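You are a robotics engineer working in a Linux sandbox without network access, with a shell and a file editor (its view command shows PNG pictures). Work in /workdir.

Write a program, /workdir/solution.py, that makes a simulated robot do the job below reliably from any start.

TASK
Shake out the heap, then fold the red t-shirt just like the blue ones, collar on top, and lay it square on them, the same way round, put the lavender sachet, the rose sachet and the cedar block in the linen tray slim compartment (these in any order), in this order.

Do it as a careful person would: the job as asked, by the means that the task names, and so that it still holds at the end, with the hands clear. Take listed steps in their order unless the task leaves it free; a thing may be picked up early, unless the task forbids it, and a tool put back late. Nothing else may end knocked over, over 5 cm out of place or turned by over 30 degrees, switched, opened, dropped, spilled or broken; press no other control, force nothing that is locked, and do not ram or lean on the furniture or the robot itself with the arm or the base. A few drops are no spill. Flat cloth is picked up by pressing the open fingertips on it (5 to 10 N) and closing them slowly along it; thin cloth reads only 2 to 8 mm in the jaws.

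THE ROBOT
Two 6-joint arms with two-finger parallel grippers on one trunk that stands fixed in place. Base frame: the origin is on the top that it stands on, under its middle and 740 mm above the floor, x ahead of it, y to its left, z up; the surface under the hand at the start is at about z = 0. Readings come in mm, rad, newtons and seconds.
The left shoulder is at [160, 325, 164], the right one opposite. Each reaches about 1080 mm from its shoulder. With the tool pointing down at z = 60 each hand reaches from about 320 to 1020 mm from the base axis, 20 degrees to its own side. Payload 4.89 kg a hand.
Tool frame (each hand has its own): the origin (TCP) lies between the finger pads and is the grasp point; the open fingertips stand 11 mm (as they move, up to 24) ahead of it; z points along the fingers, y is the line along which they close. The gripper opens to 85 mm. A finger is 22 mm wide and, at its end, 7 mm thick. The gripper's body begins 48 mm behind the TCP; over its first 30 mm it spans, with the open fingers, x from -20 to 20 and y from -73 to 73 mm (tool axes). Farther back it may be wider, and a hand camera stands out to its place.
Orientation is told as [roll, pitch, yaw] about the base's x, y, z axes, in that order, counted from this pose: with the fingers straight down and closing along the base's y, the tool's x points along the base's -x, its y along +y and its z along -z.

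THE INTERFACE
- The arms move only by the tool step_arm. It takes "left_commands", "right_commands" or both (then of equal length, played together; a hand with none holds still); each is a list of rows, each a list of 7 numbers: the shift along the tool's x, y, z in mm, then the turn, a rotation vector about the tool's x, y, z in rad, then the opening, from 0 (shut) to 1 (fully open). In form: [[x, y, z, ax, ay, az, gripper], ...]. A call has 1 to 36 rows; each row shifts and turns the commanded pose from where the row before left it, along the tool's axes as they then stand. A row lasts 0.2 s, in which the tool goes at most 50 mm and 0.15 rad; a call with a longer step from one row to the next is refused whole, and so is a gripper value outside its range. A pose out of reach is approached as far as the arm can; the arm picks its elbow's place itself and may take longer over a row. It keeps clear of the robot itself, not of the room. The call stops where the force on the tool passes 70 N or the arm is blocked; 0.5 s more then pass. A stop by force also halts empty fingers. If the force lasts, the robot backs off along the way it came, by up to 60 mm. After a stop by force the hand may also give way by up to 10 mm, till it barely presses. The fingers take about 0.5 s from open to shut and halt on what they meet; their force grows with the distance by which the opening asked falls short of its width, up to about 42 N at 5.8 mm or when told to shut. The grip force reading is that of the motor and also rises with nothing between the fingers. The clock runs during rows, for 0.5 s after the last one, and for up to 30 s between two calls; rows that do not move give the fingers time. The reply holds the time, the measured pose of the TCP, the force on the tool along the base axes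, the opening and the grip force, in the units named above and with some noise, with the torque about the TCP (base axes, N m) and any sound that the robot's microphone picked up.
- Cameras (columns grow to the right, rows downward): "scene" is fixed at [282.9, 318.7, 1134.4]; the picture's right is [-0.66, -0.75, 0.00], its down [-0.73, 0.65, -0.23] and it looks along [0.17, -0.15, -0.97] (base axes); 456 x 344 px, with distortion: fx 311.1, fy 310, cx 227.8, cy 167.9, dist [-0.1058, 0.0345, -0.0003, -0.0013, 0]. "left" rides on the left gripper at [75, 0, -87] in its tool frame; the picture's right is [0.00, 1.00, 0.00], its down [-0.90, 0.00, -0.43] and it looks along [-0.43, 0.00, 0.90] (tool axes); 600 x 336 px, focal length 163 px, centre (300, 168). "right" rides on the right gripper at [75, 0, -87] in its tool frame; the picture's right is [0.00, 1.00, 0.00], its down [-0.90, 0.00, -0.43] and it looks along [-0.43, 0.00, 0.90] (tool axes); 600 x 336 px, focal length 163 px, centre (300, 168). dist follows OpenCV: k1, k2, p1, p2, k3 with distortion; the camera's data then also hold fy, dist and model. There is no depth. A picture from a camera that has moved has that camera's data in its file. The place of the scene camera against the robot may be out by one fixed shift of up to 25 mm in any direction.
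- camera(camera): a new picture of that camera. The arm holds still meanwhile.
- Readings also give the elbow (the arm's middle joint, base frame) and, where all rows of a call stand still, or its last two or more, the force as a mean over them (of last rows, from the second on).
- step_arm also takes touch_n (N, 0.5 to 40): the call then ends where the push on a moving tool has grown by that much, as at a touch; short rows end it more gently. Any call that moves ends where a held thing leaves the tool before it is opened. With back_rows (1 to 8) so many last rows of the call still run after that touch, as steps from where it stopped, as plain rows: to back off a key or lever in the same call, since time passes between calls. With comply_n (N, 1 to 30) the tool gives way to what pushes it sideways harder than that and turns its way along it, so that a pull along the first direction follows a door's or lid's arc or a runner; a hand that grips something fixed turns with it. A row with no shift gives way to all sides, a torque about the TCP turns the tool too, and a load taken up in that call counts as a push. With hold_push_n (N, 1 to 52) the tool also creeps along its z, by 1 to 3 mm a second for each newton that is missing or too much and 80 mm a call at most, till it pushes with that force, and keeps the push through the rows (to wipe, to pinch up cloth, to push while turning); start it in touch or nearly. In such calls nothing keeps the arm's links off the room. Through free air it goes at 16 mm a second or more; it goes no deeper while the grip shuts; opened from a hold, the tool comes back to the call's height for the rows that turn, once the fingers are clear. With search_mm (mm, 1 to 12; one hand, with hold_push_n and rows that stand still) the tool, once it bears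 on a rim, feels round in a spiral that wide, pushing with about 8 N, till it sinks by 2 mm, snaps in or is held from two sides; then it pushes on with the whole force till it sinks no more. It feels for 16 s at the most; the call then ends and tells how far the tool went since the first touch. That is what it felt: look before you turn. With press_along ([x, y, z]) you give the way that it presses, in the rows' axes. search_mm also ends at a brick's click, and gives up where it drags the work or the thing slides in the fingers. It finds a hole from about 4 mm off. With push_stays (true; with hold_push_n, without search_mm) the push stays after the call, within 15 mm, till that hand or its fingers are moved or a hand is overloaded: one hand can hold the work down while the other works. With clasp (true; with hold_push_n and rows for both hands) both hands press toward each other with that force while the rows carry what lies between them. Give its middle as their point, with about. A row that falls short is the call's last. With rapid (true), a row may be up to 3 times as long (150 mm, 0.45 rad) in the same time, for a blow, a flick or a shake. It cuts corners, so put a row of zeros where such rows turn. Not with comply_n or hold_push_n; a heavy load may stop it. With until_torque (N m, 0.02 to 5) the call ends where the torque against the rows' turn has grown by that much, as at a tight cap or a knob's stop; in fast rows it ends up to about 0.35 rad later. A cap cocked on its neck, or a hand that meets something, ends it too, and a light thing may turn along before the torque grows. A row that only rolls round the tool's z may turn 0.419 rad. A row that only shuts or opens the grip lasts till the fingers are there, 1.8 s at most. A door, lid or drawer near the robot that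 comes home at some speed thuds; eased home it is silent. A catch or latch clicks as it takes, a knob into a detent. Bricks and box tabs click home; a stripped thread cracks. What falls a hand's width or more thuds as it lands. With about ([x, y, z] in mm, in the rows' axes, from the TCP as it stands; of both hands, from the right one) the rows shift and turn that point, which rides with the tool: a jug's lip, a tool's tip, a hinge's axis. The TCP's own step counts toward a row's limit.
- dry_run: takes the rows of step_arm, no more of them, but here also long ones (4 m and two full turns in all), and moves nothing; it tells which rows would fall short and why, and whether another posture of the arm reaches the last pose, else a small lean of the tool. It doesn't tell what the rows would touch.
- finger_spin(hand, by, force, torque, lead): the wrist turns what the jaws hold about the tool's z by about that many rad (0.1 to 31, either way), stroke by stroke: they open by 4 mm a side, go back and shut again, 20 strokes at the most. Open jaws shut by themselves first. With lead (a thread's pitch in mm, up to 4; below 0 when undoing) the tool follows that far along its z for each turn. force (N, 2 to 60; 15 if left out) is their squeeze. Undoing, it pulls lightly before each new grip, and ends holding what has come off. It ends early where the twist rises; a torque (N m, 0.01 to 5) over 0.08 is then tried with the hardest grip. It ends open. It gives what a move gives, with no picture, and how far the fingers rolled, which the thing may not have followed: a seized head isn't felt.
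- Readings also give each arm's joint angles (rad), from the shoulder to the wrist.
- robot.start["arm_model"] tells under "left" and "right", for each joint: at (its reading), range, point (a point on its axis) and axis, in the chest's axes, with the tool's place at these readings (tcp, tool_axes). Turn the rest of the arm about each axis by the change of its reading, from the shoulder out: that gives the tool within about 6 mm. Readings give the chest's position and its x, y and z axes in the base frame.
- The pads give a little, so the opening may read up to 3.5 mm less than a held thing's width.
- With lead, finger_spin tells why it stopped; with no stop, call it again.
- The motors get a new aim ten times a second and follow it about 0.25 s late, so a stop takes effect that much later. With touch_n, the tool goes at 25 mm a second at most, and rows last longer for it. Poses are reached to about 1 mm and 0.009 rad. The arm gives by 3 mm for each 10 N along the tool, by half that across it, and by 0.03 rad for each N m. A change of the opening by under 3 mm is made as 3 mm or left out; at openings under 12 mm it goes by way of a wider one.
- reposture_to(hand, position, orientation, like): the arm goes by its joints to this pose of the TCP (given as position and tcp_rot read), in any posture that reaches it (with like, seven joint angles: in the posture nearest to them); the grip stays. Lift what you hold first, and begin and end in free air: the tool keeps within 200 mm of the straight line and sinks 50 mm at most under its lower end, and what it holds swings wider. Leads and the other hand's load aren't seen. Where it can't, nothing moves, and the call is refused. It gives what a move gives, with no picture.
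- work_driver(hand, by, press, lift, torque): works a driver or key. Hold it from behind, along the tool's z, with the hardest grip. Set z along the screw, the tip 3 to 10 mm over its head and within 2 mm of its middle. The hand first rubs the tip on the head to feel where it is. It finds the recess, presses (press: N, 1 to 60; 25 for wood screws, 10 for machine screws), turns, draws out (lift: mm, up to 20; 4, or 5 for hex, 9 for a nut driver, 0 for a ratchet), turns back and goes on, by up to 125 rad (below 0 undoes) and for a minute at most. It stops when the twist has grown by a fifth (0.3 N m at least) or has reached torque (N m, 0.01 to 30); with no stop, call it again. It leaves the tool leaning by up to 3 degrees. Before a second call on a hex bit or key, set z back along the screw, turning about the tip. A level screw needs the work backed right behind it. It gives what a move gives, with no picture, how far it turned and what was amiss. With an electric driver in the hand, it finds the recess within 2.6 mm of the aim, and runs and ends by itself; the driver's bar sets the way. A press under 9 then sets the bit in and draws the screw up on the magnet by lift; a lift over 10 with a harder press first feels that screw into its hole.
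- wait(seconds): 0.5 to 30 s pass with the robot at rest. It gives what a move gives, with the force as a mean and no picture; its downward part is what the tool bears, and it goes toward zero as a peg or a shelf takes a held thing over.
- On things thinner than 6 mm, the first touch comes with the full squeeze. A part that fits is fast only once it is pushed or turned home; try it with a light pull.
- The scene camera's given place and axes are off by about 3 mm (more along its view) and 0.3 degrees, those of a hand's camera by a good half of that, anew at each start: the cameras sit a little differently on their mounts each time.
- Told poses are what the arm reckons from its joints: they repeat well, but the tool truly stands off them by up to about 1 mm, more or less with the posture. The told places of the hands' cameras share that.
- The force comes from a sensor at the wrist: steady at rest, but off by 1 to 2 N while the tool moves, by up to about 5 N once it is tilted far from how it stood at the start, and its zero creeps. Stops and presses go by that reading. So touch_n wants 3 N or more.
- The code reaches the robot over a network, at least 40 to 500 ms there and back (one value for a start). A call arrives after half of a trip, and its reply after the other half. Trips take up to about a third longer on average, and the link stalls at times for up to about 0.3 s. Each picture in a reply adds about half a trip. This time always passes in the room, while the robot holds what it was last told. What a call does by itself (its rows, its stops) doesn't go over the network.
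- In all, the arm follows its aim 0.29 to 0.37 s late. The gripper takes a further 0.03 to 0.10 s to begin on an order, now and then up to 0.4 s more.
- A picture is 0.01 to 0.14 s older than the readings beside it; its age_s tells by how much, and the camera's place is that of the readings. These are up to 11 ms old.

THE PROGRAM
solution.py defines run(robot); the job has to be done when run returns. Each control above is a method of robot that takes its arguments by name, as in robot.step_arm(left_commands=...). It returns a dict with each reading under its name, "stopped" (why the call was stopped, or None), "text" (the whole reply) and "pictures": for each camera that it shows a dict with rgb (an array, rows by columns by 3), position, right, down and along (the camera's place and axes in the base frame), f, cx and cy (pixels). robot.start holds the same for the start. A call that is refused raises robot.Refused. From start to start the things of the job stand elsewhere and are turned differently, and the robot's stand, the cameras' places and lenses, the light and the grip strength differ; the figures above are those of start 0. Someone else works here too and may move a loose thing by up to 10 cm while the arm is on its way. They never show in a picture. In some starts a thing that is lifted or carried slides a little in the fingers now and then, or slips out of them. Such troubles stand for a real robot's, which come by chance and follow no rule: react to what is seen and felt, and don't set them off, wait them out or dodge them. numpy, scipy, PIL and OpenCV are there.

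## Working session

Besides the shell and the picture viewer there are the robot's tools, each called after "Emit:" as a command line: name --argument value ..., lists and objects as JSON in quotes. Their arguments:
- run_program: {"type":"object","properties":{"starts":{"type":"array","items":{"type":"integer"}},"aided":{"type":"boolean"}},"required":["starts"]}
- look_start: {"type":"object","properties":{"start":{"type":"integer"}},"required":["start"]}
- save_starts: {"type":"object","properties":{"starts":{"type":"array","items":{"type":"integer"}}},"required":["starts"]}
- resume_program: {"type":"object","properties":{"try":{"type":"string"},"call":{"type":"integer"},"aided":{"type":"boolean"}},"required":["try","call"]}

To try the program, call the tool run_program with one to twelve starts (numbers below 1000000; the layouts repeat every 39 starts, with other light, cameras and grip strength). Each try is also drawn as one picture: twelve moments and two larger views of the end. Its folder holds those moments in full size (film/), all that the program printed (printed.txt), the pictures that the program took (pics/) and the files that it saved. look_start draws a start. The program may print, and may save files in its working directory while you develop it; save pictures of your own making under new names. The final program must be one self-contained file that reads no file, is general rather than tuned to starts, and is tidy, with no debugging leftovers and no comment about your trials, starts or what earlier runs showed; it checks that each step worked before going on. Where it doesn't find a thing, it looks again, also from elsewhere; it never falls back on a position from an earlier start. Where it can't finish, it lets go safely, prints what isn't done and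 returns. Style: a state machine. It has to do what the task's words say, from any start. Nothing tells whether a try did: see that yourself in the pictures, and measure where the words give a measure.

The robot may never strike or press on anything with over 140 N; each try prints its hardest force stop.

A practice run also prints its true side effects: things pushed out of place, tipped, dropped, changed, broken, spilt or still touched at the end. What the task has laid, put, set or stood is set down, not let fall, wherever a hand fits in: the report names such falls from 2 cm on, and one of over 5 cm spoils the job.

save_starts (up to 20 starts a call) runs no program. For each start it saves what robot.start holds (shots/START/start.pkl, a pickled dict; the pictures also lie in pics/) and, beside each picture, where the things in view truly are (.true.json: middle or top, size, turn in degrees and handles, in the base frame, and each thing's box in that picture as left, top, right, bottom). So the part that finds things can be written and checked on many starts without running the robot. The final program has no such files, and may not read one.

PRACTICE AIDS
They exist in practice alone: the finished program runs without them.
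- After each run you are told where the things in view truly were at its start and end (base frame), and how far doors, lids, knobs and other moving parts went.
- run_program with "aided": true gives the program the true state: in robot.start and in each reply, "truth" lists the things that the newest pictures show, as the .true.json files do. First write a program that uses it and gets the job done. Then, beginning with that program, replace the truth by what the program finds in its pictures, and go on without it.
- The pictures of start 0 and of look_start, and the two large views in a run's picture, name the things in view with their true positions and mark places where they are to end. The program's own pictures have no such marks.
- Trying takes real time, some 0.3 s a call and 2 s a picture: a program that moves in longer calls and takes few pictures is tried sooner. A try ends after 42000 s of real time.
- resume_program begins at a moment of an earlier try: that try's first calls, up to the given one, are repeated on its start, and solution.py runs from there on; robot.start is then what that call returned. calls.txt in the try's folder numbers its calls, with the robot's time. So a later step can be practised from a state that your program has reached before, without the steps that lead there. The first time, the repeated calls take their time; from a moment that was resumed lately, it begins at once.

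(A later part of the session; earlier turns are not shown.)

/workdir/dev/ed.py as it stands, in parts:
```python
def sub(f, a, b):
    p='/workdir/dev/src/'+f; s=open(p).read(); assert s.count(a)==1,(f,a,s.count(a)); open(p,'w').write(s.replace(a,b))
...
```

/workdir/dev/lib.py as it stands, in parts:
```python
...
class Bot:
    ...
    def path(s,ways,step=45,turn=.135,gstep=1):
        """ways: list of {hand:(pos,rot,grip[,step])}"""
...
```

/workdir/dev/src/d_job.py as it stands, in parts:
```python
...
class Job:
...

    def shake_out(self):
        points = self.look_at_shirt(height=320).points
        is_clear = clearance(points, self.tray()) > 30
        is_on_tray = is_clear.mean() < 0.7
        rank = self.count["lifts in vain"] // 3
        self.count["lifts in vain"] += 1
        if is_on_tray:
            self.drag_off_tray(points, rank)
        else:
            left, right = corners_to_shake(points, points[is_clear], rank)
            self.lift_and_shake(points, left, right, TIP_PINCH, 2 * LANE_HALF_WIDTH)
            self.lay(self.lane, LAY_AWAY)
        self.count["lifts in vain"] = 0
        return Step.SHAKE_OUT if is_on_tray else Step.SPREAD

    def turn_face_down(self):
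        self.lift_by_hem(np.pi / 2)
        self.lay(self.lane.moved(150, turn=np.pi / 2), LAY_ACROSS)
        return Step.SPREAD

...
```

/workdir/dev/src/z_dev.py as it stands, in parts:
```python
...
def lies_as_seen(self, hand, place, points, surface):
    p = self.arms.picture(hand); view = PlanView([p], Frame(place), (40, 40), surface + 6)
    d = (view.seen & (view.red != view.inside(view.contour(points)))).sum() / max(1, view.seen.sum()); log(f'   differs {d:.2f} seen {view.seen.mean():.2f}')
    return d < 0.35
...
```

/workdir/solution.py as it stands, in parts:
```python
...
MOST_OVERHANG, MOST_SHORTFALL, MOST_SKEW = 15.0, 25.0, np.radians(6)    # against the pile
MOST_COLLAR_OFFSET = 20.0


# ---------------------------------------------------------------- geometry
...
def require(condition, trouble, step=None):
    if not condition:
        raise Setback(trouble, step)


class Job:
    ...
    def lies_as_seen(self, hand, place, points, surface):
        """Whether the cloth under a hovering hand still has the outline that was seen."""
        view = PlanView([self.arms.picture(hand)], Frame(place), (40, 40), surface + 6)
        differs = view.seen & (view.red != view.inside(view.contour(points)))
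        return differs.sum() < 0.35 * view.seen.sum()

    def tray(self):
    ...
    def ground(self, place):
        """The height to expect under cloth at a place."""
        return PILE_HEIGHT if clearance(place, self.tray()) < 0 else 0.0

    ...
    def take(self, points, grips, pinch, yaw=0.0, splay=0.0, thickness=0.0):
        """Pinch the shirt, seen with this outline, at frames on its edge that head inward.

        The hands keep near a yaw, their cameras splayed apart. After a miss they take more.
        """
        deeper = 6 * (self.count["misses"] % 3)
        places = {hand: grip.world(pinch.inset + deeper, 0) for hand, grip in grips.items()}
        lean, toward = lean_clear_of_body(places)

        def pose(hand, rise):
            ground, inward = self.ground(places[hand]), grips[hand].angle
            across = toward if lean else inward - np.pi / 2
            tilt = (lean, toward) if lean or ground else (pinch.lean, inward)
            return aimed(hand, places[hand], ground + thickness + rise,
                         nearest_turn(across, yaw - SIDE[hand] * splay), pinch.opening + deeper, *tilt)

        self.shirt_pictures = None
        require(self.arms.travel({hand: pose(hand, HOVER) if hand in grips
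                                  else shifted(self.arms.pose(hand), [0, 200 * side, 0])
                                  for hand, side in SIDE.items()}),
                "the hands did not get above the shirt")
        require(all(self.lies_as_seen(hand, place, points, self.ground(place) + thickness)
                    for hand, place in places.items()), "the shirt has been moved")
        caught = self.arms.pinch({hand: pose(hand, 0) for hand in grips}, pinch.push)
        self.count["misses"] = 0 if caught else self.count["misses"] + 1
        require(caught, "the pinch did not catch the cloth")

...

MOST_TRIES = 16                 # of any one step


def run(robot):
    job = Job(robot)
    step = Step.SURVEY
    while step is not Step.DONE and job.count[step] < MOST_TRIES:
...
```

```bash
cd /workdir/dev/src; cat b_see.py c_shirt.py; cat z_dev.py; cat ../mk.sh; cat ../ed.py
```

```text
# ---------------------------------------------------------------- seeing

Thing = namedtuple("Thing", "frame length width")


class PlanView:
    """Hand camera pictures laid on a level plane, as if seen from straight above."""

    def __init__(self, pictures, frame, half_size, height, pixel=2.0):
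        self.frame, self.half_size, self.pixel = frame, np.array(half_size, float), pixel
        self.u = np.arange(-half_size[0], half_size[0], pixel)
        self.v = np.arange(-half_size[1], half_size[1], pixel)
        places = frame.world(*np.meshgrid(self.u, self.v))
        points = np.dstack([places, np.full(places.shape[:2], height)])
        self.rgb = np.zeros(points.shape, np.float32)
        best_slant = np.full(points.shape[:2], 1.6)
        for picture in pictures:
            rgb, slant = self._sample(picture, points)
            better = slant < best_slant
            self.rgb[better], best_slant[better] = rgb[better], slant[better]
        self.seen = best_slant < 1.6
        red, green, blue = cv2.split(cv2.GaussianBlur(self.rgb, (0, 0), 0.8))
        self.brightness = red + green + blue + 30
        self.magenta = (red - 2 * green + blue) / self.brightness
        self.warmth = (red - blue) / self.brightness
        self.red = (self.magenta > 0.10) & (self.warmth > 0.10)

    @staticmethod
    def _sample(picture, points):
        """The picture's colours at the points, and how slantwise it sees them."""
        rays = points - picture["position"]
        depth = np.maximum(rays @ picture["along"], 1.0)
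        columns = (picture["f"] * (rays @ picture["right"]) / depth + picture["cx"] - 0.5)
        rows = (picture["f"] * (rays @ picture["down"]) / depth + picture["cy"] - 0.5)
        columns, rows = columns.astype(np.float32), rows.astype(np.float32)
        clear = np.ones(picture["rgb"].shape[:2], np.uint8)
        cv2.fillPoly(clear, [GRIPPER_IN_PICTURE], 0)
        clear = cv2.remap(clear, columns, rows, cv2.INTER_NEAREST) > 0
        slant = np.hypot(rays[..., 0], rays[..., 1]) / np.abs(rays[..., 2])
        rgb = cv2.remap(picture["rgb"], columns, rows, cv2.INTER_CUBIC, borderMode=cv2.BORDER_REPLICATE)
        return rgb, np.where(clear & (depth > 20), slant, np.inf)

    def patches(self, mask, bridge=0.0):
        """The outer contours of a mask, largest first, with gaps up to bridge closed."""
        size = int(bridge / self.pixel) | 1
        disc = cv2.getStructuringElement(cv2.MORPH_ELLIPSE, (size, size))
        mask = cv2.morphologyEx((mask & self.seen).astype(np.uint8), cv2.MORPH_CLOSE, disc)
        contours, _ = cv2.findContours(mask, cv2.RETR_EXTERNAL, cv2.CHAIN_APPROX_NONE)
        return sorted(contours, key=cv2.contourArea, reverse=True)

    def area(self, contour):
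        return cv2.contourArea(contour) * self.pixel ** 2

    def inside(self, contour):
        return cv2.fillPoly(np.zeros(self.seen.shape, np.uint8), [contour], 1) > 0

    def points(self, contour):
        return self.frame.world(*(contour[:, 0] * self.pixel - self.half_size).T)

    def contour(self, points):
        pixels = (np.transpose(self.frame.local(points)) + self.half_size) / self.pixel
        return np.round(pixels).astype(np.int32)[:, None]

    def is_whole(self, contour):
        """Whether the patch lies clear of everything that the pictures miss."""
        seen = cv2.erode(self.seen.astype(np.uint8), np.ones((5, 5), np.uint8), borderValue=0)
        return bool(seen[contour[:, 0, 1], contour[:, 0, 0]].all())

    def red_shirt(self):
        """The contour of the red shirt, or None."""
        patches = self.patches(self.red, bridge=18)
        return patches[0] if patches and self.area(patches[0]) > 10000 else None

    def print_area(self, contour):
        """How much of the pale print on the shirt's front shows."""
        hull = self.inside(cv2.convexHull(contour))
        white = (self.warmth < 0.08) & (self.brightness > 1.3 * np.median(self.brightness[hull]))
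        core = cv2.erode(hull.astype(np.uint8), np.ones((15, 15), np.uint8)) > 0
        return (white & core & self.inside(contour)).sum() * self.pixel ** 2


def bounding_box(points):
    """The smallest rectangle round the points, its frame along the longer side."""
    centre, (a, b), degrees = cv2.minAreaRect(points.astype(np.float32))
    angle = np.radians(degrees) + (np.pi / 2 if b > a else 0)
    return Thing(Frame(centre, angle), max(a, b), min(a, b))


def farthest_pair(points):
    hull = cv2.convexHull(points.astype(np.float32))[:, 0].astype(float)
    gaps = np.linalg.norm(hull[:, None] - hull[None], axis=2)
    return hull[list(np.unravel_index(gaps.argmax(), gaps.shape))]


def find_pile(view):
    """The outline of the folded blue shirts in a frame heading from collar to fold, or None."""
    for contour in view.patches((view.warmth < -0.04) & (view.magenta > -0.025), bridge=8):
        points = view.points(contour)
        box = bounding_box(points)
        if (180 < box.length < 290 and 140 < box.width < 240 and view.is_whole(contour)
                and view.area(contour) > 0.8 * box.length * box.width):
            ways = [Outline(points, box.frame.moved(turn=turn)).squared() for turn in (0, np.pi)]
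            return max(ways, key=neckline_depth)
    return None


def neckline_depth(outline):
    """How far the middle of the near end is scooped out between two collar points."""
    def near(offsets):
        return np.array([outline.ends(v)[0] for v in offsets])

    points = [near(side * np.arange(38, 66, 4)).min() for side in (1, -1)]
    return near(np.arange(-20, 21, 5)).mean() - np.mean(points)


def find_slot(picture, guess):
    """The frame of the slim compartment, fitted to its four bright walls near a guess, or None."""
    def best_pair(light, places, spacing):
        beside = np.array([np.roll(light, shift, axis=1) for shift in (8, -8)])
        ridges = light - 0.7 * beside.max(axis=0) - 0.3 * beside.min(axis=0)
        ridge = np.percentile(ridges, 30, axis=0)
        half = int(round(spacing / 2))
        score = np.where(np.abs(places) < 35, np.roll(ridge, half) + np.roll(ridge, -half), -np.inf)
        return score.max(), places[score.argmax()]

    fits = []
    for turn in np.radians(np.arange(-6, 6.1, 1.0)):
        view = PlanView([picture], guess.moved(turn=turn), (90, 180), RIM_HEIGHT, pixel=1.0)
        light = np.log(view.brightness)
        score_u, u = best_pair(light[np.abs(view.v) < 115], view.u, SLOT_WIDTH + WALL)
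        score_v, v = best_pair(light[:, np.abs(view.u - u + 10) < 44].T, view.v, SLOT_LENGTH + WALL)
        fits.append((score_u, score_v, view.frame.moved(u, v)))
    score_u, score_v, frame = max(fits, key=lambda fit: fit[0])
    return frame if score_u > 0.2 and score_v > 0.08 else None


def find_small_things(picture, centre):
    """The sachets and the block that a picture shows round a place, by name."""
    view = PlanView([picture], Frame(centre), (260, 400), THING_HEIGHT / 2, pixel=1.0)
    wood = view.seen & (view.warmth > 0.06) & (np.abs(view.magenta + 0.025) < 0.045)
    if not wood.any():
        return {}
    wood &= view.brightness >= np.median(view.brightness[wood])
    magenta = cv2.GaussianBlur(view.magenta, (0, 0), 1.2) - np.median(view.magenta[wood])
    warmth = view.warmth - np.median(view.warmth[wood])
    tinted = cv2.morphologyEx((magenta > 0.06).astype(np.uint8), cv2.MORPH_OPEN, np.ones((7, 7)))
    masks = {name: np.zeros_like(view.seen) for name in SMALL_THINGS}
    for contour in view.patches(tinted > 0):
        if 200 < view.area(contour) < 5000:
            inside = view.inside(contour)
            tint = np.median(magenta[inside]), np.median(warmth[inside])
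            unlike, name = min((distance(kind.tint, tint), name) for name, kind in SMALL_THINGS.items())
            masks[name] |= inside & (unlike < 0.11)
    found = {}
    for name, kind in SMALL_THINGS.items():
        fits = [fit_box(view.points(contour), kind, picture["position"])
                for contour in view.patches(masks[name], bridge=13)
                if view.area(contour) > 800 and view.is_whole(contour)]
        frame, misfit = min(fits, key=lambda fit: fit[1], default=(None, np.inf))
        if misfit < 7:
            found[name] = Thing(frame, kind.length, kind.width)
    return found


def fit_box(points, kind, eye):
    """The frame of a box with this silhouette at half its height, and the misfit of its shape."""
    directions = heading(np.radians(np.arange(0, 180, 5))).T
    high, low = (points @ directions.T).max(axis=0), (points @ directions.T).min(axis=0)
    centre = np.linalg.lstsq(directions, (high + low) / 2, rcond=None)[0]
    smear = (centre - eye[:2]) * THING_HEIGHT / (eye[2] - THING_HEIGHT / 2)
    breadth = high - low - 0.7 * np.abs(directions @ smear)
    fits = []
    for angle in np.radians(np.arange(0, 180, 1.5)):
        frame = Frame(centre, angle)
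        rounding = 10.0
        expected = ((kind.length - rounding) * np.abs(directions @ frame.along)
                    + (kind.width - rounding) * np.abs(directions @ frame.across) + rounding)
        error = breadth - expected
        fits.append((np.std(error) + 0.4 * abs(error.mean()), frame))
    misfit, frame = min(fits, key=lambda fit: fit[0])
    return frame, misfit


# ---------------------------------------------------------------- the shirt's shapes

Shirt = namedtuple("Shirt", "points print_area")
WAIST = np.arange(50, 221, 10)                  # stations from the hem, below the sleeves
BODY = np.r_[30:231:20, 370, 375, 380]          # and those at the shoulders


def corners_to_shake(points, places, rank):
    """Two corners among places on an outline, the left hand's first, as frames heading into it.

    A heap is taken by its ends. A wider shape is taken by the sleeves, which are told by the
    notches of the armpits beside them. A rank above 0 gives a pair that is less good.
    """
    middle, hull = points.mean(axis=0), cv2.convexHull(points.astype(np.float32))
    notches = np.array([cv2.pointPolygonTest(hull, tuple(point), True) for point in points])
    radii = np.linalg.norm(places - middle, axis=1)
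    corners = list(farthest_pair(places))
    for place, radius in zip(places, radii):
        if (radius >= radii[np.linalg.norm(places - place, axis=1) < 60].max()
                and all(distance(place, corner) > 60 for corner in corners)):
            corners.append(place)

    def merit(pair):
        armpits = sum(notches[np.linalg.norm(points - corner, axis=1) < 125].max() for corner in pair)
        return min(distance(*pair), 350), armpits + 0.03 * distance(*pair)

    pairs = sorted(combinations(corners, 2), key=merit, reverse=True)
    return [Frame(corner, bearing(middle - corner))
            for corner in sorted(pairs[rank % len(pairs)], key=bearing, reverse=True)]


def rear_edge(shirt, angle=0.0):
    """The outline in a frame that heads near an angle from between the two corners behind."""
    u, v = Frame((0, 0), angle).local(shirt.points)
    left, right = (shirt.points[np.argmin(u - side * v)] for side in (1, -1))
    return Outline(shirt.points, Frame((left + right) / 2, bearing(left - right) - np.pi / 2))


def from_hem(outline):
    """The outline with its frame moved along itself to the hem."""
    return outline.moved(np.median([outline.ends(v)[0] for v in np.arange(-60, 61, 10)]))


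def toward_collar(body, collar):
    """The outline in a frame from the hem through the middle of the waist and a (u, v)."""
    return from_hem(body.moved(70, 0, bearing(collar - (70, 0))))


def open_hem(shirt):
    """The outline in a frame that heads inward from the hem, if that lies open, or None."""
    fits = []
    for angle in np.radians(np.arange(0, 360, 45)):
        outline = rear_edge(shirt, angle)
        misfit = np.abs([outline.reach(side, (25, 60, 100)) - SHIRT_WIDTH / 2 for side in (1, -1)]).max()
        bow = max(abs(outline.ends(v)[0]) for v in np.arange(-100, 101, 20))
        if misfit < 39 and bow < 30 and outline.length > 150:
            fits.append((2 * misfit + bow, outline))
    return min(fits, key=lambda fit: fit[0])[1] if fits else None


def flat_shirt(shirt):
    """The outline in a frame from hem to collar, if the shirt lies flat, or None."""
    body = rear_edge(shirt).aligned(WAIST)
    outline = toward_collar(body, body.collar())
    shoulders = [outline.ends(side * 120)[1] for side in (1, -1)]
    half_widths = np.array([outline.reach(side, WAIST) for side in (1, -1)])
    is_flat = (abs(outline.collar()[0] - SHIRT_LENGTH) < 30
               and abs(distance(outline.tip(1), outline.tip(-1)) - COLLAR_WIDTH) < 28
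               and min(shoulders) > outline.collar()[0] - 60
               and np.abs(half_widths - SHIRT_WIDTH / 2).max() < 22)
    return outline if is_flat else None


def is_folded_in(outline, side):
    return (outline.length > SHIRT_LENGTH - 40
            and -30 < np.percentile(outline.reach(side, BODY), 20) - FOLD_WIDTH / 2 < 45)


def half_folded(shirt):
    """The outline in a frame from hem to collar, if the right side is folded in, or None."""
    body = rear_edge(shirt).aligned(WAIST, left_share=1).moved(v=-SHIRT_WIDTH / 2)
    outline = toward_collar(body, body.tip(1) - (0, COLLAR_WIDTH / 2))
    is_spread = np.abs(outline.reach(1, WAIST) - SHIRT_WIDTH / 2).max() < 22
    return outline if is_spread and is_folded_in(outline, -1) else None


def folded_strip(shirt):
    """The outline in a frame from hem to collar, if both sides are folded in, or None."""
    outline = from_hem(rear_edge(shirt).aligned(BODY, left_share=0).moved(v=FOLD_WIDTH / 2))
    is_straight = np.abs(outline.reach(-1, BODY) - FOLD_WIDTH / 2).max() < 22
    return outline if is_straight and is_folded_in(outline, 1) else None


def stray_part(outline, side):
    """The tip of what sticks out past a side fold, as a frame heading inward, and by how much."""
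    crease = np.clip(np.median(outline.reach(side, BODY)), FOLD_WIDTH / 2, FOLD_WIDTH / 2 + 12)
    return side_grip(outline, side, 0), (side * outline.v).max() - crease


def side_grip(outline, side, bias):
    """The frame, heading inward, where the outline reaches most to one side and, by bias, ahead."""
    reach = side * outline.v + bias * outline.u
    place = outline.points[reach > reach.max() - 2].mean(axis=0)
    return Frame(place, outline.frame.angle - side * np.pi / 2)


def folded_packet(points, angle, slack):
    """The outline in a frame at its middle, heading near an angle, if it is folded up, or None."""
    outline = Outline(points, Frame(points.mean(axis=0), angle)).squared()
    is_packet = (-25 < outline.length - FOLD_LENGTH < slack + 12
                 and -20 < outline.width() - FOLD_WIDTH < slack)
    return outline if is_packet else None


def collar_offset(outline):
    """How far the neckline at the near end lies to the left of the frame's middle line."""
    rough = max(range(-57, 58, 3), key=lambda v: neckline_depth(outline.moved(v=v)))
    return rough - outline.moved(v=rough, turn=np.pi).collar()[1]


def overhang(outline, pile):
    """How far the collar end, the fold and the sides stand out beyond those of the pile."""
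    u, v = pile.frame.local(outline.points)
    return (np.array([-u.min(), u.max(), -v.min(), v.max()])
            - np.repeat([pile.length, pile.width()], 2) / 2 - PILE_FRINGE)


# ================================================================ development only
import os, time, pickle
T0 = time.time(); LOG = open('log.txt', 'w'); SID = int(os.getcwd().split('start')[-1].split('_')[0])
def log(*a): print(*a, file=LOG, flush=True)
def fm(v): return str(np.round(v).astype(int).tolist()).replace(' ', '')
class Out(BaseException): pass
GUARD = 8000
CUR = ['start', 0]
def truth_line(T):
    out = []
    for t in T or []:
        if t['name'] == 'red t-shirt' and not CUR[0].startswith('stow'): out.append(f"oc{fm(t['own_corners'])} n{fm(t['neck'])} {t['lies_open']} z{t['top_z']}")
        if t['name'] in SMALL_THINGS and CUR[0].startswith('stow'): out.append(f"{t['name'][:3]}{fm(t['centre'])}y{t['yaw']:.0f}t{t['tilt']}")
    return ' '.join(out)
_play = Arms.play
def play(self, rows, **o):
    if time.time() - T0 > GUARD: raise Out
    ok = _play(self, rows, **o); r = self.reading
    extra = [l for l in r.get('text', '').split('\n') if not l.startswith(('time', 'left_', 'right_', 'chest', 'left joints', 'right joints'))]
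    log(f"  t{r['time']:.1f} R{time.time()-T0:.0f} n{len(next(iter(rows.values())))}", ','.join(o), *[f"{h[0]}{fm(self.tip(h))} F{fm(r[h+'_force'])} w{self.width(h)} g{r[h+'_grasp_force']}" for h in rows], '' if ok else 'NOTOK', ' '.join(extra)[:130])
    s = truth_line(r.get('truth'))
    if s: log('      ', s)
    return ok
Arms.play = play
def picture(self, hand):
    r = self.robot.camera(camera=hand); CUR[1] += 1
    pickle.dump({'pic': r['pictures'][hand], 'truth': r.get('truth')}, open(f'p{CUR[1]:02d}_{CUR[0]}_{hand}.pkl', 'wb'))
    log(f'   pic {CUR[1]} {hand}', truth_line(r.get('truth')) if CUR[0].startswith('stow') else '')
    return r['pictures'][hand]
Arms.picture = picture
def traced(name):
    f = getattr(Job, name)
    def g(self):
        CUR[0] = name; log('==', name)
        try: return f(self)
        except Setback as e: log('!! setback', e); raise
    setattr(Job, name, g)
_look = Job.look_at_shirt
def look_at_shirt(self, *a, **k):
    fresh = not self.shirt_pictures; s = _look(self, *a, **k)
    if fresh:
        v = PlanView(self.shirt_pictures, Frame((s.points.min(0) + s.points.max(0)) / 2), (260, 260), 6, 1.25)
        cv2.imwrite(f'v{CUR[1]:02d}_{CUR[0]}.png', v.rgb.clip(0, 255).astype('u1').transpose(1, 0, 2)[::-1, ::-1, ::-1])
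    return s
Job.look_at_shirt = look_at_shirt
_pop = Job.picture_of_pile
def picture_of_pile(self, *a):
    p = _pop(self, *a)
    if CUR[0] == 'square_up':
        v = PlanView([p], self.pile.frame, (208, 208), 58, 1.0); im = v.rgb.clip(0, 255).astype('u1').transpose(1, 0, 2)[::-1, ::-1, ::-1].copy()
        cv2.rectangle(im, (208 - 95, 208 - 115), (208 + 95, 208 + 115), (0, 255, 0), 1); cv2.imwrite(f'v{CUR[1]:02d}_{CUR[0]}.png', im)
    return p
Job.picture_of_pile = picture_of_pile
_las = Job.lies_as_seen
def lies_as_seen(self, hand, place, points, surface):
    p = self.arms.picture(hand); view = PlanView([p], Frame(place), (40, 40), surface + 6)
    d = (view.seen & (view.red != view.inside(view.contour(points)))).sum() / max(1, view.seen.sum()); log(f'   differs {d:.2f} seen {view.seen.mean():.2f}')
    return d < 0.35
Job.lies_as_seen = lies_as_seen
_oh = overhang
def overhang(o, p):
    e = _oh(o, p); log('   overhang', fm(e), 'size', round(o.length), round(o.width()), 'pile', round(p.length), round(p.width()), 'turn %.1f' % np.degrees(o.frame.angle - p.frame.angle)); return e
_co = collar_offset
def collar_offset(o):
    e = _co(o); log('   collar offset', round(e)); return e
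def desc(o, us): return 'ang %.1f' % np.degrees(o.frame.angle) + ' o' + fm(o.frame.origin) + ' tips' + fm([o.tip(1), o.tip(-1)]) + ' sides' + fm([o.sides(u) for u in us]) + ' len %.0f' % o.length
def logged(name, us):
    f = globals()[name]
    def g(*a):
        o = f(*a); log('  ', name, o and desc(o, us)); return o
    globals()[name] = g
US = (15, 40, 120, 220, 290, 350, 380)
for _n in ('flat_shirt', 'half_folded', 'folded_strip'): logged(_n, US)
logged('open_hem', (25, 60, 100)); logged('folded_packet', (-95, -60, 0, 60, 95))
_sp = stray_part
def stray_part(o, side):
    g, e = _sp(o, side); log('   stray', side, round(e), fm(o.frame.local(g.origin))); return g, e
_run = run
def run(robot):
    for s in list(Step)[:-1]: traced(s.name.lower())
    try: _run(robot)
    except Out: log('guard')
    log('end')
#!/bin/bash
# mk.sh [variant files...] : dev build ; mk.sh final : plain build
cd /workdir/dev/src
if [ "$1" = final ]; then cat a_base.py b_see.py c_shirt.py d_job.py > /workdir/solution.py
else cat a_base.py b_see.py c_shirt.py d_job.py z_dev.py "$@" > /workdir/solution.py; fi
def sub(f, a, b):
    p='/workdir/dev/src/'+f; s=open(p).read(); assert s.count(a)==1,(f,a,s.count(a)); open(p,'w').write(s.replace(a,b))
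A,B,C,D='a_base.py','b_see.py','c_shirt.py','d_job.py'
```

```bash
cd /workdir; ls -d */ ; ls runs 2>/dev/null | tail -20; for d in $(ls -d */018_* */015_* 2>/dev/null); do echo $d; done | head -40
```

```text
__pycache__/
dev/
pics/
runs/
shots/
start0/
015_start119
015_start120
015_start121
015_start122
015_start123
015_start150
016_start150
017_start150
018_start159
018_start160
018_start161
018_start162
018_start163
018_start164
018_start165
018_start166
018_start167
018_start168
018_start169
018_start170
runs/015_start112
runs/015_start113
runs/015_start115
runs/015_start116
runs/015_start117
runs/015_start118
runs/015_start119
runs/015_start120
runs/015_start121
runs/015_start122
runs/015_start123
runs/015_start150
runs/018_start159
runs/018_start160
runs/018_start161
runs/018_start162
runs/018_start163
runs/018_start164
runs/018_start165
runs/018_start166
runs/018_start167
runs/018_start168
runs/018_start169
runs/018_start170
```

```bash
cd /workdir; cat dev/q1.py; cat dev/seq.py; cat dev/stages.py
```

```text
import re,glob,sys,pickle,json,numpy as np
for d in sorted(glob.glob(f'/workdir/runs/{sys.argv[1]}_start*')):
    L=open(d+'/log.txt').read().split('\n')
    T=json.load(open(d+'/pics/000_scene.true.json'))['things'] if glob.glob(d+'/pics/000_scene.true.json') else pickle.load(open(sorted(glob.glob(d+'/p*_stack_left.pkl') or glob.glob(d+'/p01*'))[0],'rb'))['truth']
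    P=[t for t in T if t['name'].startswith('folded') and t['centre'][2]>30]
    if not P or '== square_up' not in L: continue
    c=np.array(P[0]['centre'][:2]);a=np.radians(P[0]['yaw']-90);al=np.array([np.cos(a),np.sin(a)]);ac=np.array([-al[1],al[0]])
    i0=L.index('== stack');i1=L.index('== square_up');S=[(L[i],L[i+1]) for i in range(i0,i1) if L[i].startswith('  t')]
    out=[]
    for k,(l,t) in enumerate(S[-6:]):
        g=lambda h:np.array(json.loads(re.search(' '+h+r'(\[[^\]]*\])',l)[1]),float)
        lf,rt=g('l'),g('r');oc=np.array(json.loads(re.search(r'oc(\[\[.*?\]\])',t)[1]));n=np.array(json.loads(re.search(r' n(\[.*?\])',t)[1]))
        e=(lf-rt)[:2]/np.linalg.norm((lf-rt)[:2]);m=(lf+rt)/2
        if k: out.append('%d/%d'%((n-m)[:2]@e,(oc[:2].mean(0)-m)[:2]@e))
    w=re.findall(r'w([\d.]+) g([\d.]+)',S[-2][0])
    print(d[-3:],'pile',c.round(),round(np.degrees(a)),'neck/hem v: pinch,lift,carry,lay,rel',*out,'| final neck uv',round((n[:2]-c)@al),round((n[:2]-c)@ac),'hem w',round(abs((oc[0]-oc[1])[:2]@ac)),w)
import sys,cv2,numpy as np,os,glob
# seq.py run start:first[,start:first] px ncols
run=sys.argv[1]; px=int(sys.argv[3]); nc=int(sys.argv[4]); rows=[]
for a in sys.argv[2].split(','):
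    s,first=a.split(':'); key=lambda f:int(os.path.basename(f)[1:].split('_')[0])
    fs=[f for f in sorted(glob.glob(f'/workdir/runs/{run}_start{s}/v*.png'),key=key) if key(f)>=int(first)][:nc]
    for f in fs:
        t=cv2.resize(cv2.imread(f),(px,px),interpolation=cv2.INTER_AREA); cv2.putText(t,f'{s} {os.path.basename(f)[1:-4]}',(3,12),0,.42,(255,255,255),1); rows.append(t)
    rows+=[np.zeros((px,px,3),'u1')]*(nc-len(fs))
cv2.imwrite('/workdir/dev/v.png',np.vstack([np.hstack(rows[i:i+nc]) for i in range(0,len(rows),nc)]))
import sys,cv2,numpy as np,os,glob
# usage: stages.py run 'starts' tile_px [max columns] [skip names]
run=sys.argv[1]; sts=sys.argv[2].split(','); px=int(sys.argv[3]); nc=int(sys.argv[4]) if len(sys.argv)>4 else 8
only=sys.argv[5].split(',') if len(sys.argv)>5 else None
rows=[]
for s in sts:
    fs=sorted(glob.glob(f'/workdir/runs/{run}_start{s}/v*.png'),key=lambda f:int(os.path.basename(f)[1:].split('_')[0]))
    if only: fs=[f for f in fs if any(o in os.path.basename(f) for o in only)]
    else: fs=fs[1:]
    row=[]
    for f in fs[:nc]:
        t=cv2.resize(cv2.imread(f),(px,px),interpolation=cv2.INTER_AREA); cv2.putText(t,f'{s} {os.path.basename(f)[1:-4]}',(3,12),0,.42,(255,255,255),1); row.append(t)
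    if only: rows+=row
    else: rows+=row+[np.zeros((px,px,3),'u1')]*(nc-len(row))
n=1920//px if only else nc
rows+=[np.zeros((px,px,3),'u1')]*(-len(rows)%n)
cv2.imwrite('/workdir/dev/v.png',np.vstack([np.hstack(rows[i:i+n]) for i in range(0,len(rows),n)]))
```

```bash
cd /workdir/runs; for d in 015_* 018_*; do echo -n "$d: "; grep -E '^(==|!!)' $d/log.txt | sed -E 's/== //; s/!! setback (.{0,14}).*/[\1]/; s/shake_out/SH/; s/spread/SP/; s/fold_/f/; s/turn_face_down/TF/; s/survey//' | tr '\n' ' '; echo; done; grep -h differs 01[58]_*/log.txt | awk '{print $2}' | sort -n | awk '{a[NR]=$1} END{print NR, a[int(NR*.5)], a[int(NR*.9)], a[int(NR*.95)], a[int(NR*.98)], a[NR]}'; grep -h differs 01[58]_*/log.txt | awk '$2>0.2{printf "%s ", $2}'
```

```text
015_start112:  SH SP fright fleft fleft fhem stack square_up stow stow stow stow 
015_start113:  SH SP fright fleft fhem stack square_up stow stow stow stow 
015_start115:  SH SP fright fleft fhem stack square_up square_up stow stow stow stow 
015_start116:  SH SP fright fleft fhem stack square_up stow stow stow stow 
015_start117:  SH [forced slip] SH SP fright fleft fhem stack square_up stow [the fingers mi] stow stow stow stow 
015_start118:  SH SP [forced slip] SP [the hem does n] SH SP fright [the shirt does] SP fright [the shirt does] SH [the pinch did ] SH SP fright fleft fhem stack square_up square_up stow stow stow stow 
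015_start119:  SH SP fright fleft fhem stack [forced slip] stack [the shirt is n] fhem [the sides are ] fleft [the right side] fright [the shirt does] SP [the hem does n] SH [the pinch did ] SH SP [the hem does n] SH SP [the hem does n] SH SP fright [the shirt does] SH SP fright [the shirt does] SP fright [the shirt does] SH SP 
015_start120:  SH [the hands were] SH [the red shirt ]  SH [the hands were] SH [the hands were] SH [the hands were] SH [the hands were] SH [the hands were] SH [the hands were] SH [the hands were] SH [the hands were] 
015_start121:  SH SP fright fleft fhem stack [forced slip] stack [the red shirt ]  SH [the hands did ] SH [the hands did ] SH [the hands did ] SH SP fright [the shirt does] SH SP [the hem does n] SH SP fright [the shirt does] SP [the hem does n] SH SP [the hem does n] SH SP 
015_start122:  SH SP fright fleft fhem stack square_up [the fold is no] SH [the pinch did ] SH SP [the hands were] SP [the hem does n] SH SP [the hem does n] SH SP fright [the shirt lies] TF SP 
015_start123:  SH SP fright fleft fhem stack square_up stow stow stow [the cedar bloc] stow stow 
015_start150:  SH SP fright fleft fhem stack [the shirt is n] fhem [the sides are ] fleft [the right side] fright [the shirt does] SP [the hem does n] SH SP fright [the shirt does] SH SP [the hem does n] SH SP fright [the shirt does] SP fright [the shirt does] SH SP 
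018_start159:  SH SP fright fleft fhem stack square_up [the fold is no] SH SH SP fright [the shirt does] SH SP [the hem does n] SH SP fright [the shirt lies] TF SP fright fleft fhem stack square_up stow stow stow [the fingers mi] stow stow 
018_start160:  SH SP fright fleft fhem stack [forced slip] stack [the red shirt ]  SH [the shirt has ] SH [the shirt has ] SH [the shirt has ] SH [the shirt has ] SH [the shirt has ] SH SH SP [the hem does n] SH SP fright 
018_start161:  SH SP fright fleft fhem stack [forced slip] stack [the shirt is n] fhem [the sides are ] fleft [the right side] fright [the shirt does] SP [the hem does n] SH SP [the hem does n] SH SP [the hem does n] SH SP [the hem does n] SH SP fright 
018_start162:  SH [forced slip] SH SP fright 
018_start163:  SH SP [forced slip] SP [the hem does n] SH SP fright 
018_start164:  SH SP [forced slip] SP [the hem does n] SH SP fright 
018_start165:  SH SP [forced slip] SP [the hem does n] SH [the pinch did ] SH SP [the hem does n] SH SP fright 
018_start166:  SH SP [forced slip] SP [the hem does n] SH SP [the hem does n] SH SP [the hem does n] SH SP [the hem does n] SH SP [the hem does n] SH SP [the hem does n] SH SP fright [the shirt lies] TF SP fright [the shirt does] SH [the pinch did ] SH SP fright 
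018_start167:  SH SP fright 
018_start168:  SH [the hands did ] SH [the hands did ] SH SP fright 
018_start169:  SH SP fright fleft fhem stack square_up square_up [the red shirt ] SH SH SP fright [the shirt does] SH SP fright [the shirt lies] TF SP fright fleft fhem stack square_up stow stow stow stow 
018_start170:  SH SP fright 
423 0.03 0.06 0.09 0.21 0.37
0.21 0.27 0.26 0.21 0.37 0.36 0.36 0.37 0.37 0.26 0.21 
```

```bash
cd /workdir; cat > dev/r7.py <<'E'
import sys,glob,cv2,numpy as np,os
for d in sorted(glob.glob('/workdir/runs/01[58]_start*')):
    fs=sorted(glob.glob(d+'/v*.png'),key=lambda f:int(os.path.basename(f)[1:].split('_')[0]))
    out=[]
    for f in fs:
        n=os.path.basename(f)[1:-4].split('_',1)[1]
        if n not in('shake_out','spread','fold_right'): continue
        im=cv2.GaussianBlur(cv2.imread(f).astype('f4'),(0,0),1.2); b,g,r=cv2.split(im); s=r+g+b+30
        m=(((r-2*g+b)/s>.1)&((r-b)/s>.1)).astype('u1'); m=cv2.morphologyEx(m,cv2.MORPH_CLOSE,np.ones((13,13)))
        c=max(cv2.findContours(m,0,1)[0],key=cv2.contourArea,default=None)
        if c is None: continue
        out.append(n[:2]+'%d'%(cv2.contourArea(c)*1.25**2/1000))
    if len(out)>3: print(d[-12:],*out)
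E
python3 dev/r7.py
```

```text
015_start117 sh28 sh44 sp103 fo135
015_start118 sh27 sp94 sp62 sp106 fo112 fo119 sh119 sp102 fo132
015_start119 sh27 sp98 fo135 sh36 sp58 sp98 sp118 fo116 sp109 fo116 fo119 sp108
015_start120 sh29 sh33 sh37 sh37 sh37 sh37 sh37 sh37 sh37
015_start121 sh28 sp95 fo133 sh33 sh33 sh33 sh33 sp73 fo111 sp105 sp91 fo114 sp101
015_start122 sh28 sp95 fo133 sh36 sh34 sp68 sp63 sp64 sp85 fo126 sp89
015_start150 sh28 sp93 fo132 sp65 fo125 sp129 sp83 fo121 fo123 sp127
018_start159 sh27 sp96 fo131 sh31 sh36 sp62 fo124 sp82 sp95 fo132 sp92 fo136
018_start160 sh29 sp96 fo131 sh26 sh26 sh26 sh26 sh26 sh26 sh40 sp73 sp101 fo137
018_start161 sh28 sp95 fo133 sp65 sp66 sp96 sp91 fo129
018_start162 sh27 sh38 sp97 fo131
018_start163 sh27 sp94 sp38 sp113 fo131
018_start164 sh28 sp95 sp44 sp114 fo135
018_start165 sh28 sp97 sp54 sh54 sp91 sp105 fo135
018_start166 sh29 sp92 sp55 sp68 sp68 sp72 sp60 sp54 sp124 fo127 sp93 fo126 sh125 sp114 fo133
018_start168 sh29 sh13 sh29 sp92 fo134
018_start169 sh28 sp97 fo135 sh55 sh45 sp73 fo65 sp108 fo136 sp98 fo141
```

```bash
cd /workdir/dev; cp -r src src_r7; python3 - <<'E'
from ed import *
sub(D,'''        """Whether the cloth under a hovering hand still has the outline that was seen."""
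''','''        """Whether the cloth under a hovering hand still has the outline that was seen.

        A thick heap looks different from close by, so each alarm in a row allows for more.
        """
''')
sub(D,'''        return differs.sum() < 0.35 * view.seen.sum()
''','''        return differs.sum() < (0.35 + 0.1 * self.count["alarms"]) * view.seen.sum()
''')
sub(D,'''        require(all(self.lies_as_seen(hand, place, points, self.ground(place) + thickness)
                    for hand, place in places.items()), "the shirt has been moved")
''','''        is_there = all(self.lies_as_seen(hand, place, points, self.ground(place) + thickness)
                       for hand, place in places.items())
        self.count["alarms"] = 0 if is_there else self.count["alarms"] + 1
        require(is_there, "the shirt does not lie where it was seen")
''')
sub(D,'''

MOST_TRIES = 16                 # of any one step


def run''','''

def run''')
sub(A,'''MOST_COLLAR_OFFSET = 20.0
''','''MOST_COLLAR_OFFSET = 20.0
MOST_TRIES = 16                 # of any one step
''')
sub('z_dev.py','return d < 0.35','return d < 0.35 + 0.1 * self.count["alarms"]')
E
./mk.sh final; cd ..; awk 'length>100{print FILENAME": "FNR": "length": "$0}' solution.py; python3 - <<'E'
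import ast,re
s=open('/workdir/solution.py').read(); t=ast.parse(s)
names=[]
for n in ast.walk(t):
    if isinstance(n,(ast.FunctionDef,ast.ClassDef)): names.append(n.name)
for n in t.body:
    if isinstance(n,ast.Assign):
        for x in n.targets:
            names+= [m.id for m in ast.walk(x) if isinstance(m,ast.Name)]
    if isinstance(n,(ast.Import,ast.ImportFrom)): names+=[a.asname or a.name for a in n.names]
print([n for n in names if len(re.findall(r'\b'+n+r'\b',s))<2])
print(len(s.split('\n')))
E
grep -n -i -E 'open\(|start [0-9]|trial|truth|debug|TODO' solution.py
```

```text
solution.py: 356: 102:         return {hand: aimed(hand, tip[:2], tip[2], self.yaw(hand), opening, *lean_clear_of_body(tips))
solution.py: 415: 104:         rgb = cv2.remap(picture["rgb"], columns, rows, cv2.INTER_CUBIC, borderMode=cv2.BORDER_REPLICATE)
solution.py: 527: 104:             unlike, name = min((distance(kind.tint, tint), name) for name, kind in SMALL_THINGS.items())
solution.py: 582: 102:         armpits = sum(notches[np.linalg.norm(points - corner, axis=1) < 125].max() for corner in pair)
solution.py: 612: 105:         misfit = np.abs([outline.reach(side, (25, 60, 100)) - SHIRT_WIDTH / 2 for side in (1, -1)]).max()
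solution.py: 722: 101:         self.lane = None            # the frame of the clear strip of table where the shirt is folded
solution.py: 769: 101:                         RIGHT: aimed(RIGHT, (500, min(-250, place[1] - 420)), 290, np.pi / 2, OPEN)})
solution.py: 815: 103:                          nearest_turn(across, yaw - SIDE[hand] * splay), pinch.opening + deeper, *tilt)
solution.py: 857: 104:         """Pinch the shirt with one hand, beside the tray or on the pile, and trail it into the lane."""
solution.py: 899: 104:         self.take(outline.points, {LEFT: hem, RIGHT: side_grip(outline, side, SLEEVE_BIAS)}, EDGE_PINCH)
solution.py: 900: 108:         crease = outline.frame.moved(180, side * (FOLD_WIDTH / 2 + FOLD_ALLOWANCE), side * FOLD_FLARE[side])
solution.py: 1009: 110:         excess = max(excess, abs(collar_offset(Outline(packet.points, self.pile.frame))) - MOST_COLLAR_OFFSET)
solution.py: 1060: 102:             frame = Frame(thing.frame.origin, nearest_turn(thing.frame.angle + turn, self.slot.angle))
solution.py: 1069: 101:         """Grip a thing once it is seen to lie under the hand. Gives the grip's frame and breadth."""
solution.py: 1091: 101:         """Carry the held thing to its berth and lower it. True once it stands on the floor there."""
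solution.py: 1129: 103:         self.arms.move(self.arms.displaced([0, 0, rise], 0), *self.arms.abreast(frame, LAY_AWAY, span))
solution.py: 1140: 102:         poses = {hand: shifted(self.arms.pose(hand), 0, min(OPEN, max(38, self.arms.width(hand) + 9)))
['run', 'survey', 'shake_out', 'turn_face_down', 'fold_right', 'fold_left', 'fold_hem', 'square_up']
1182
```

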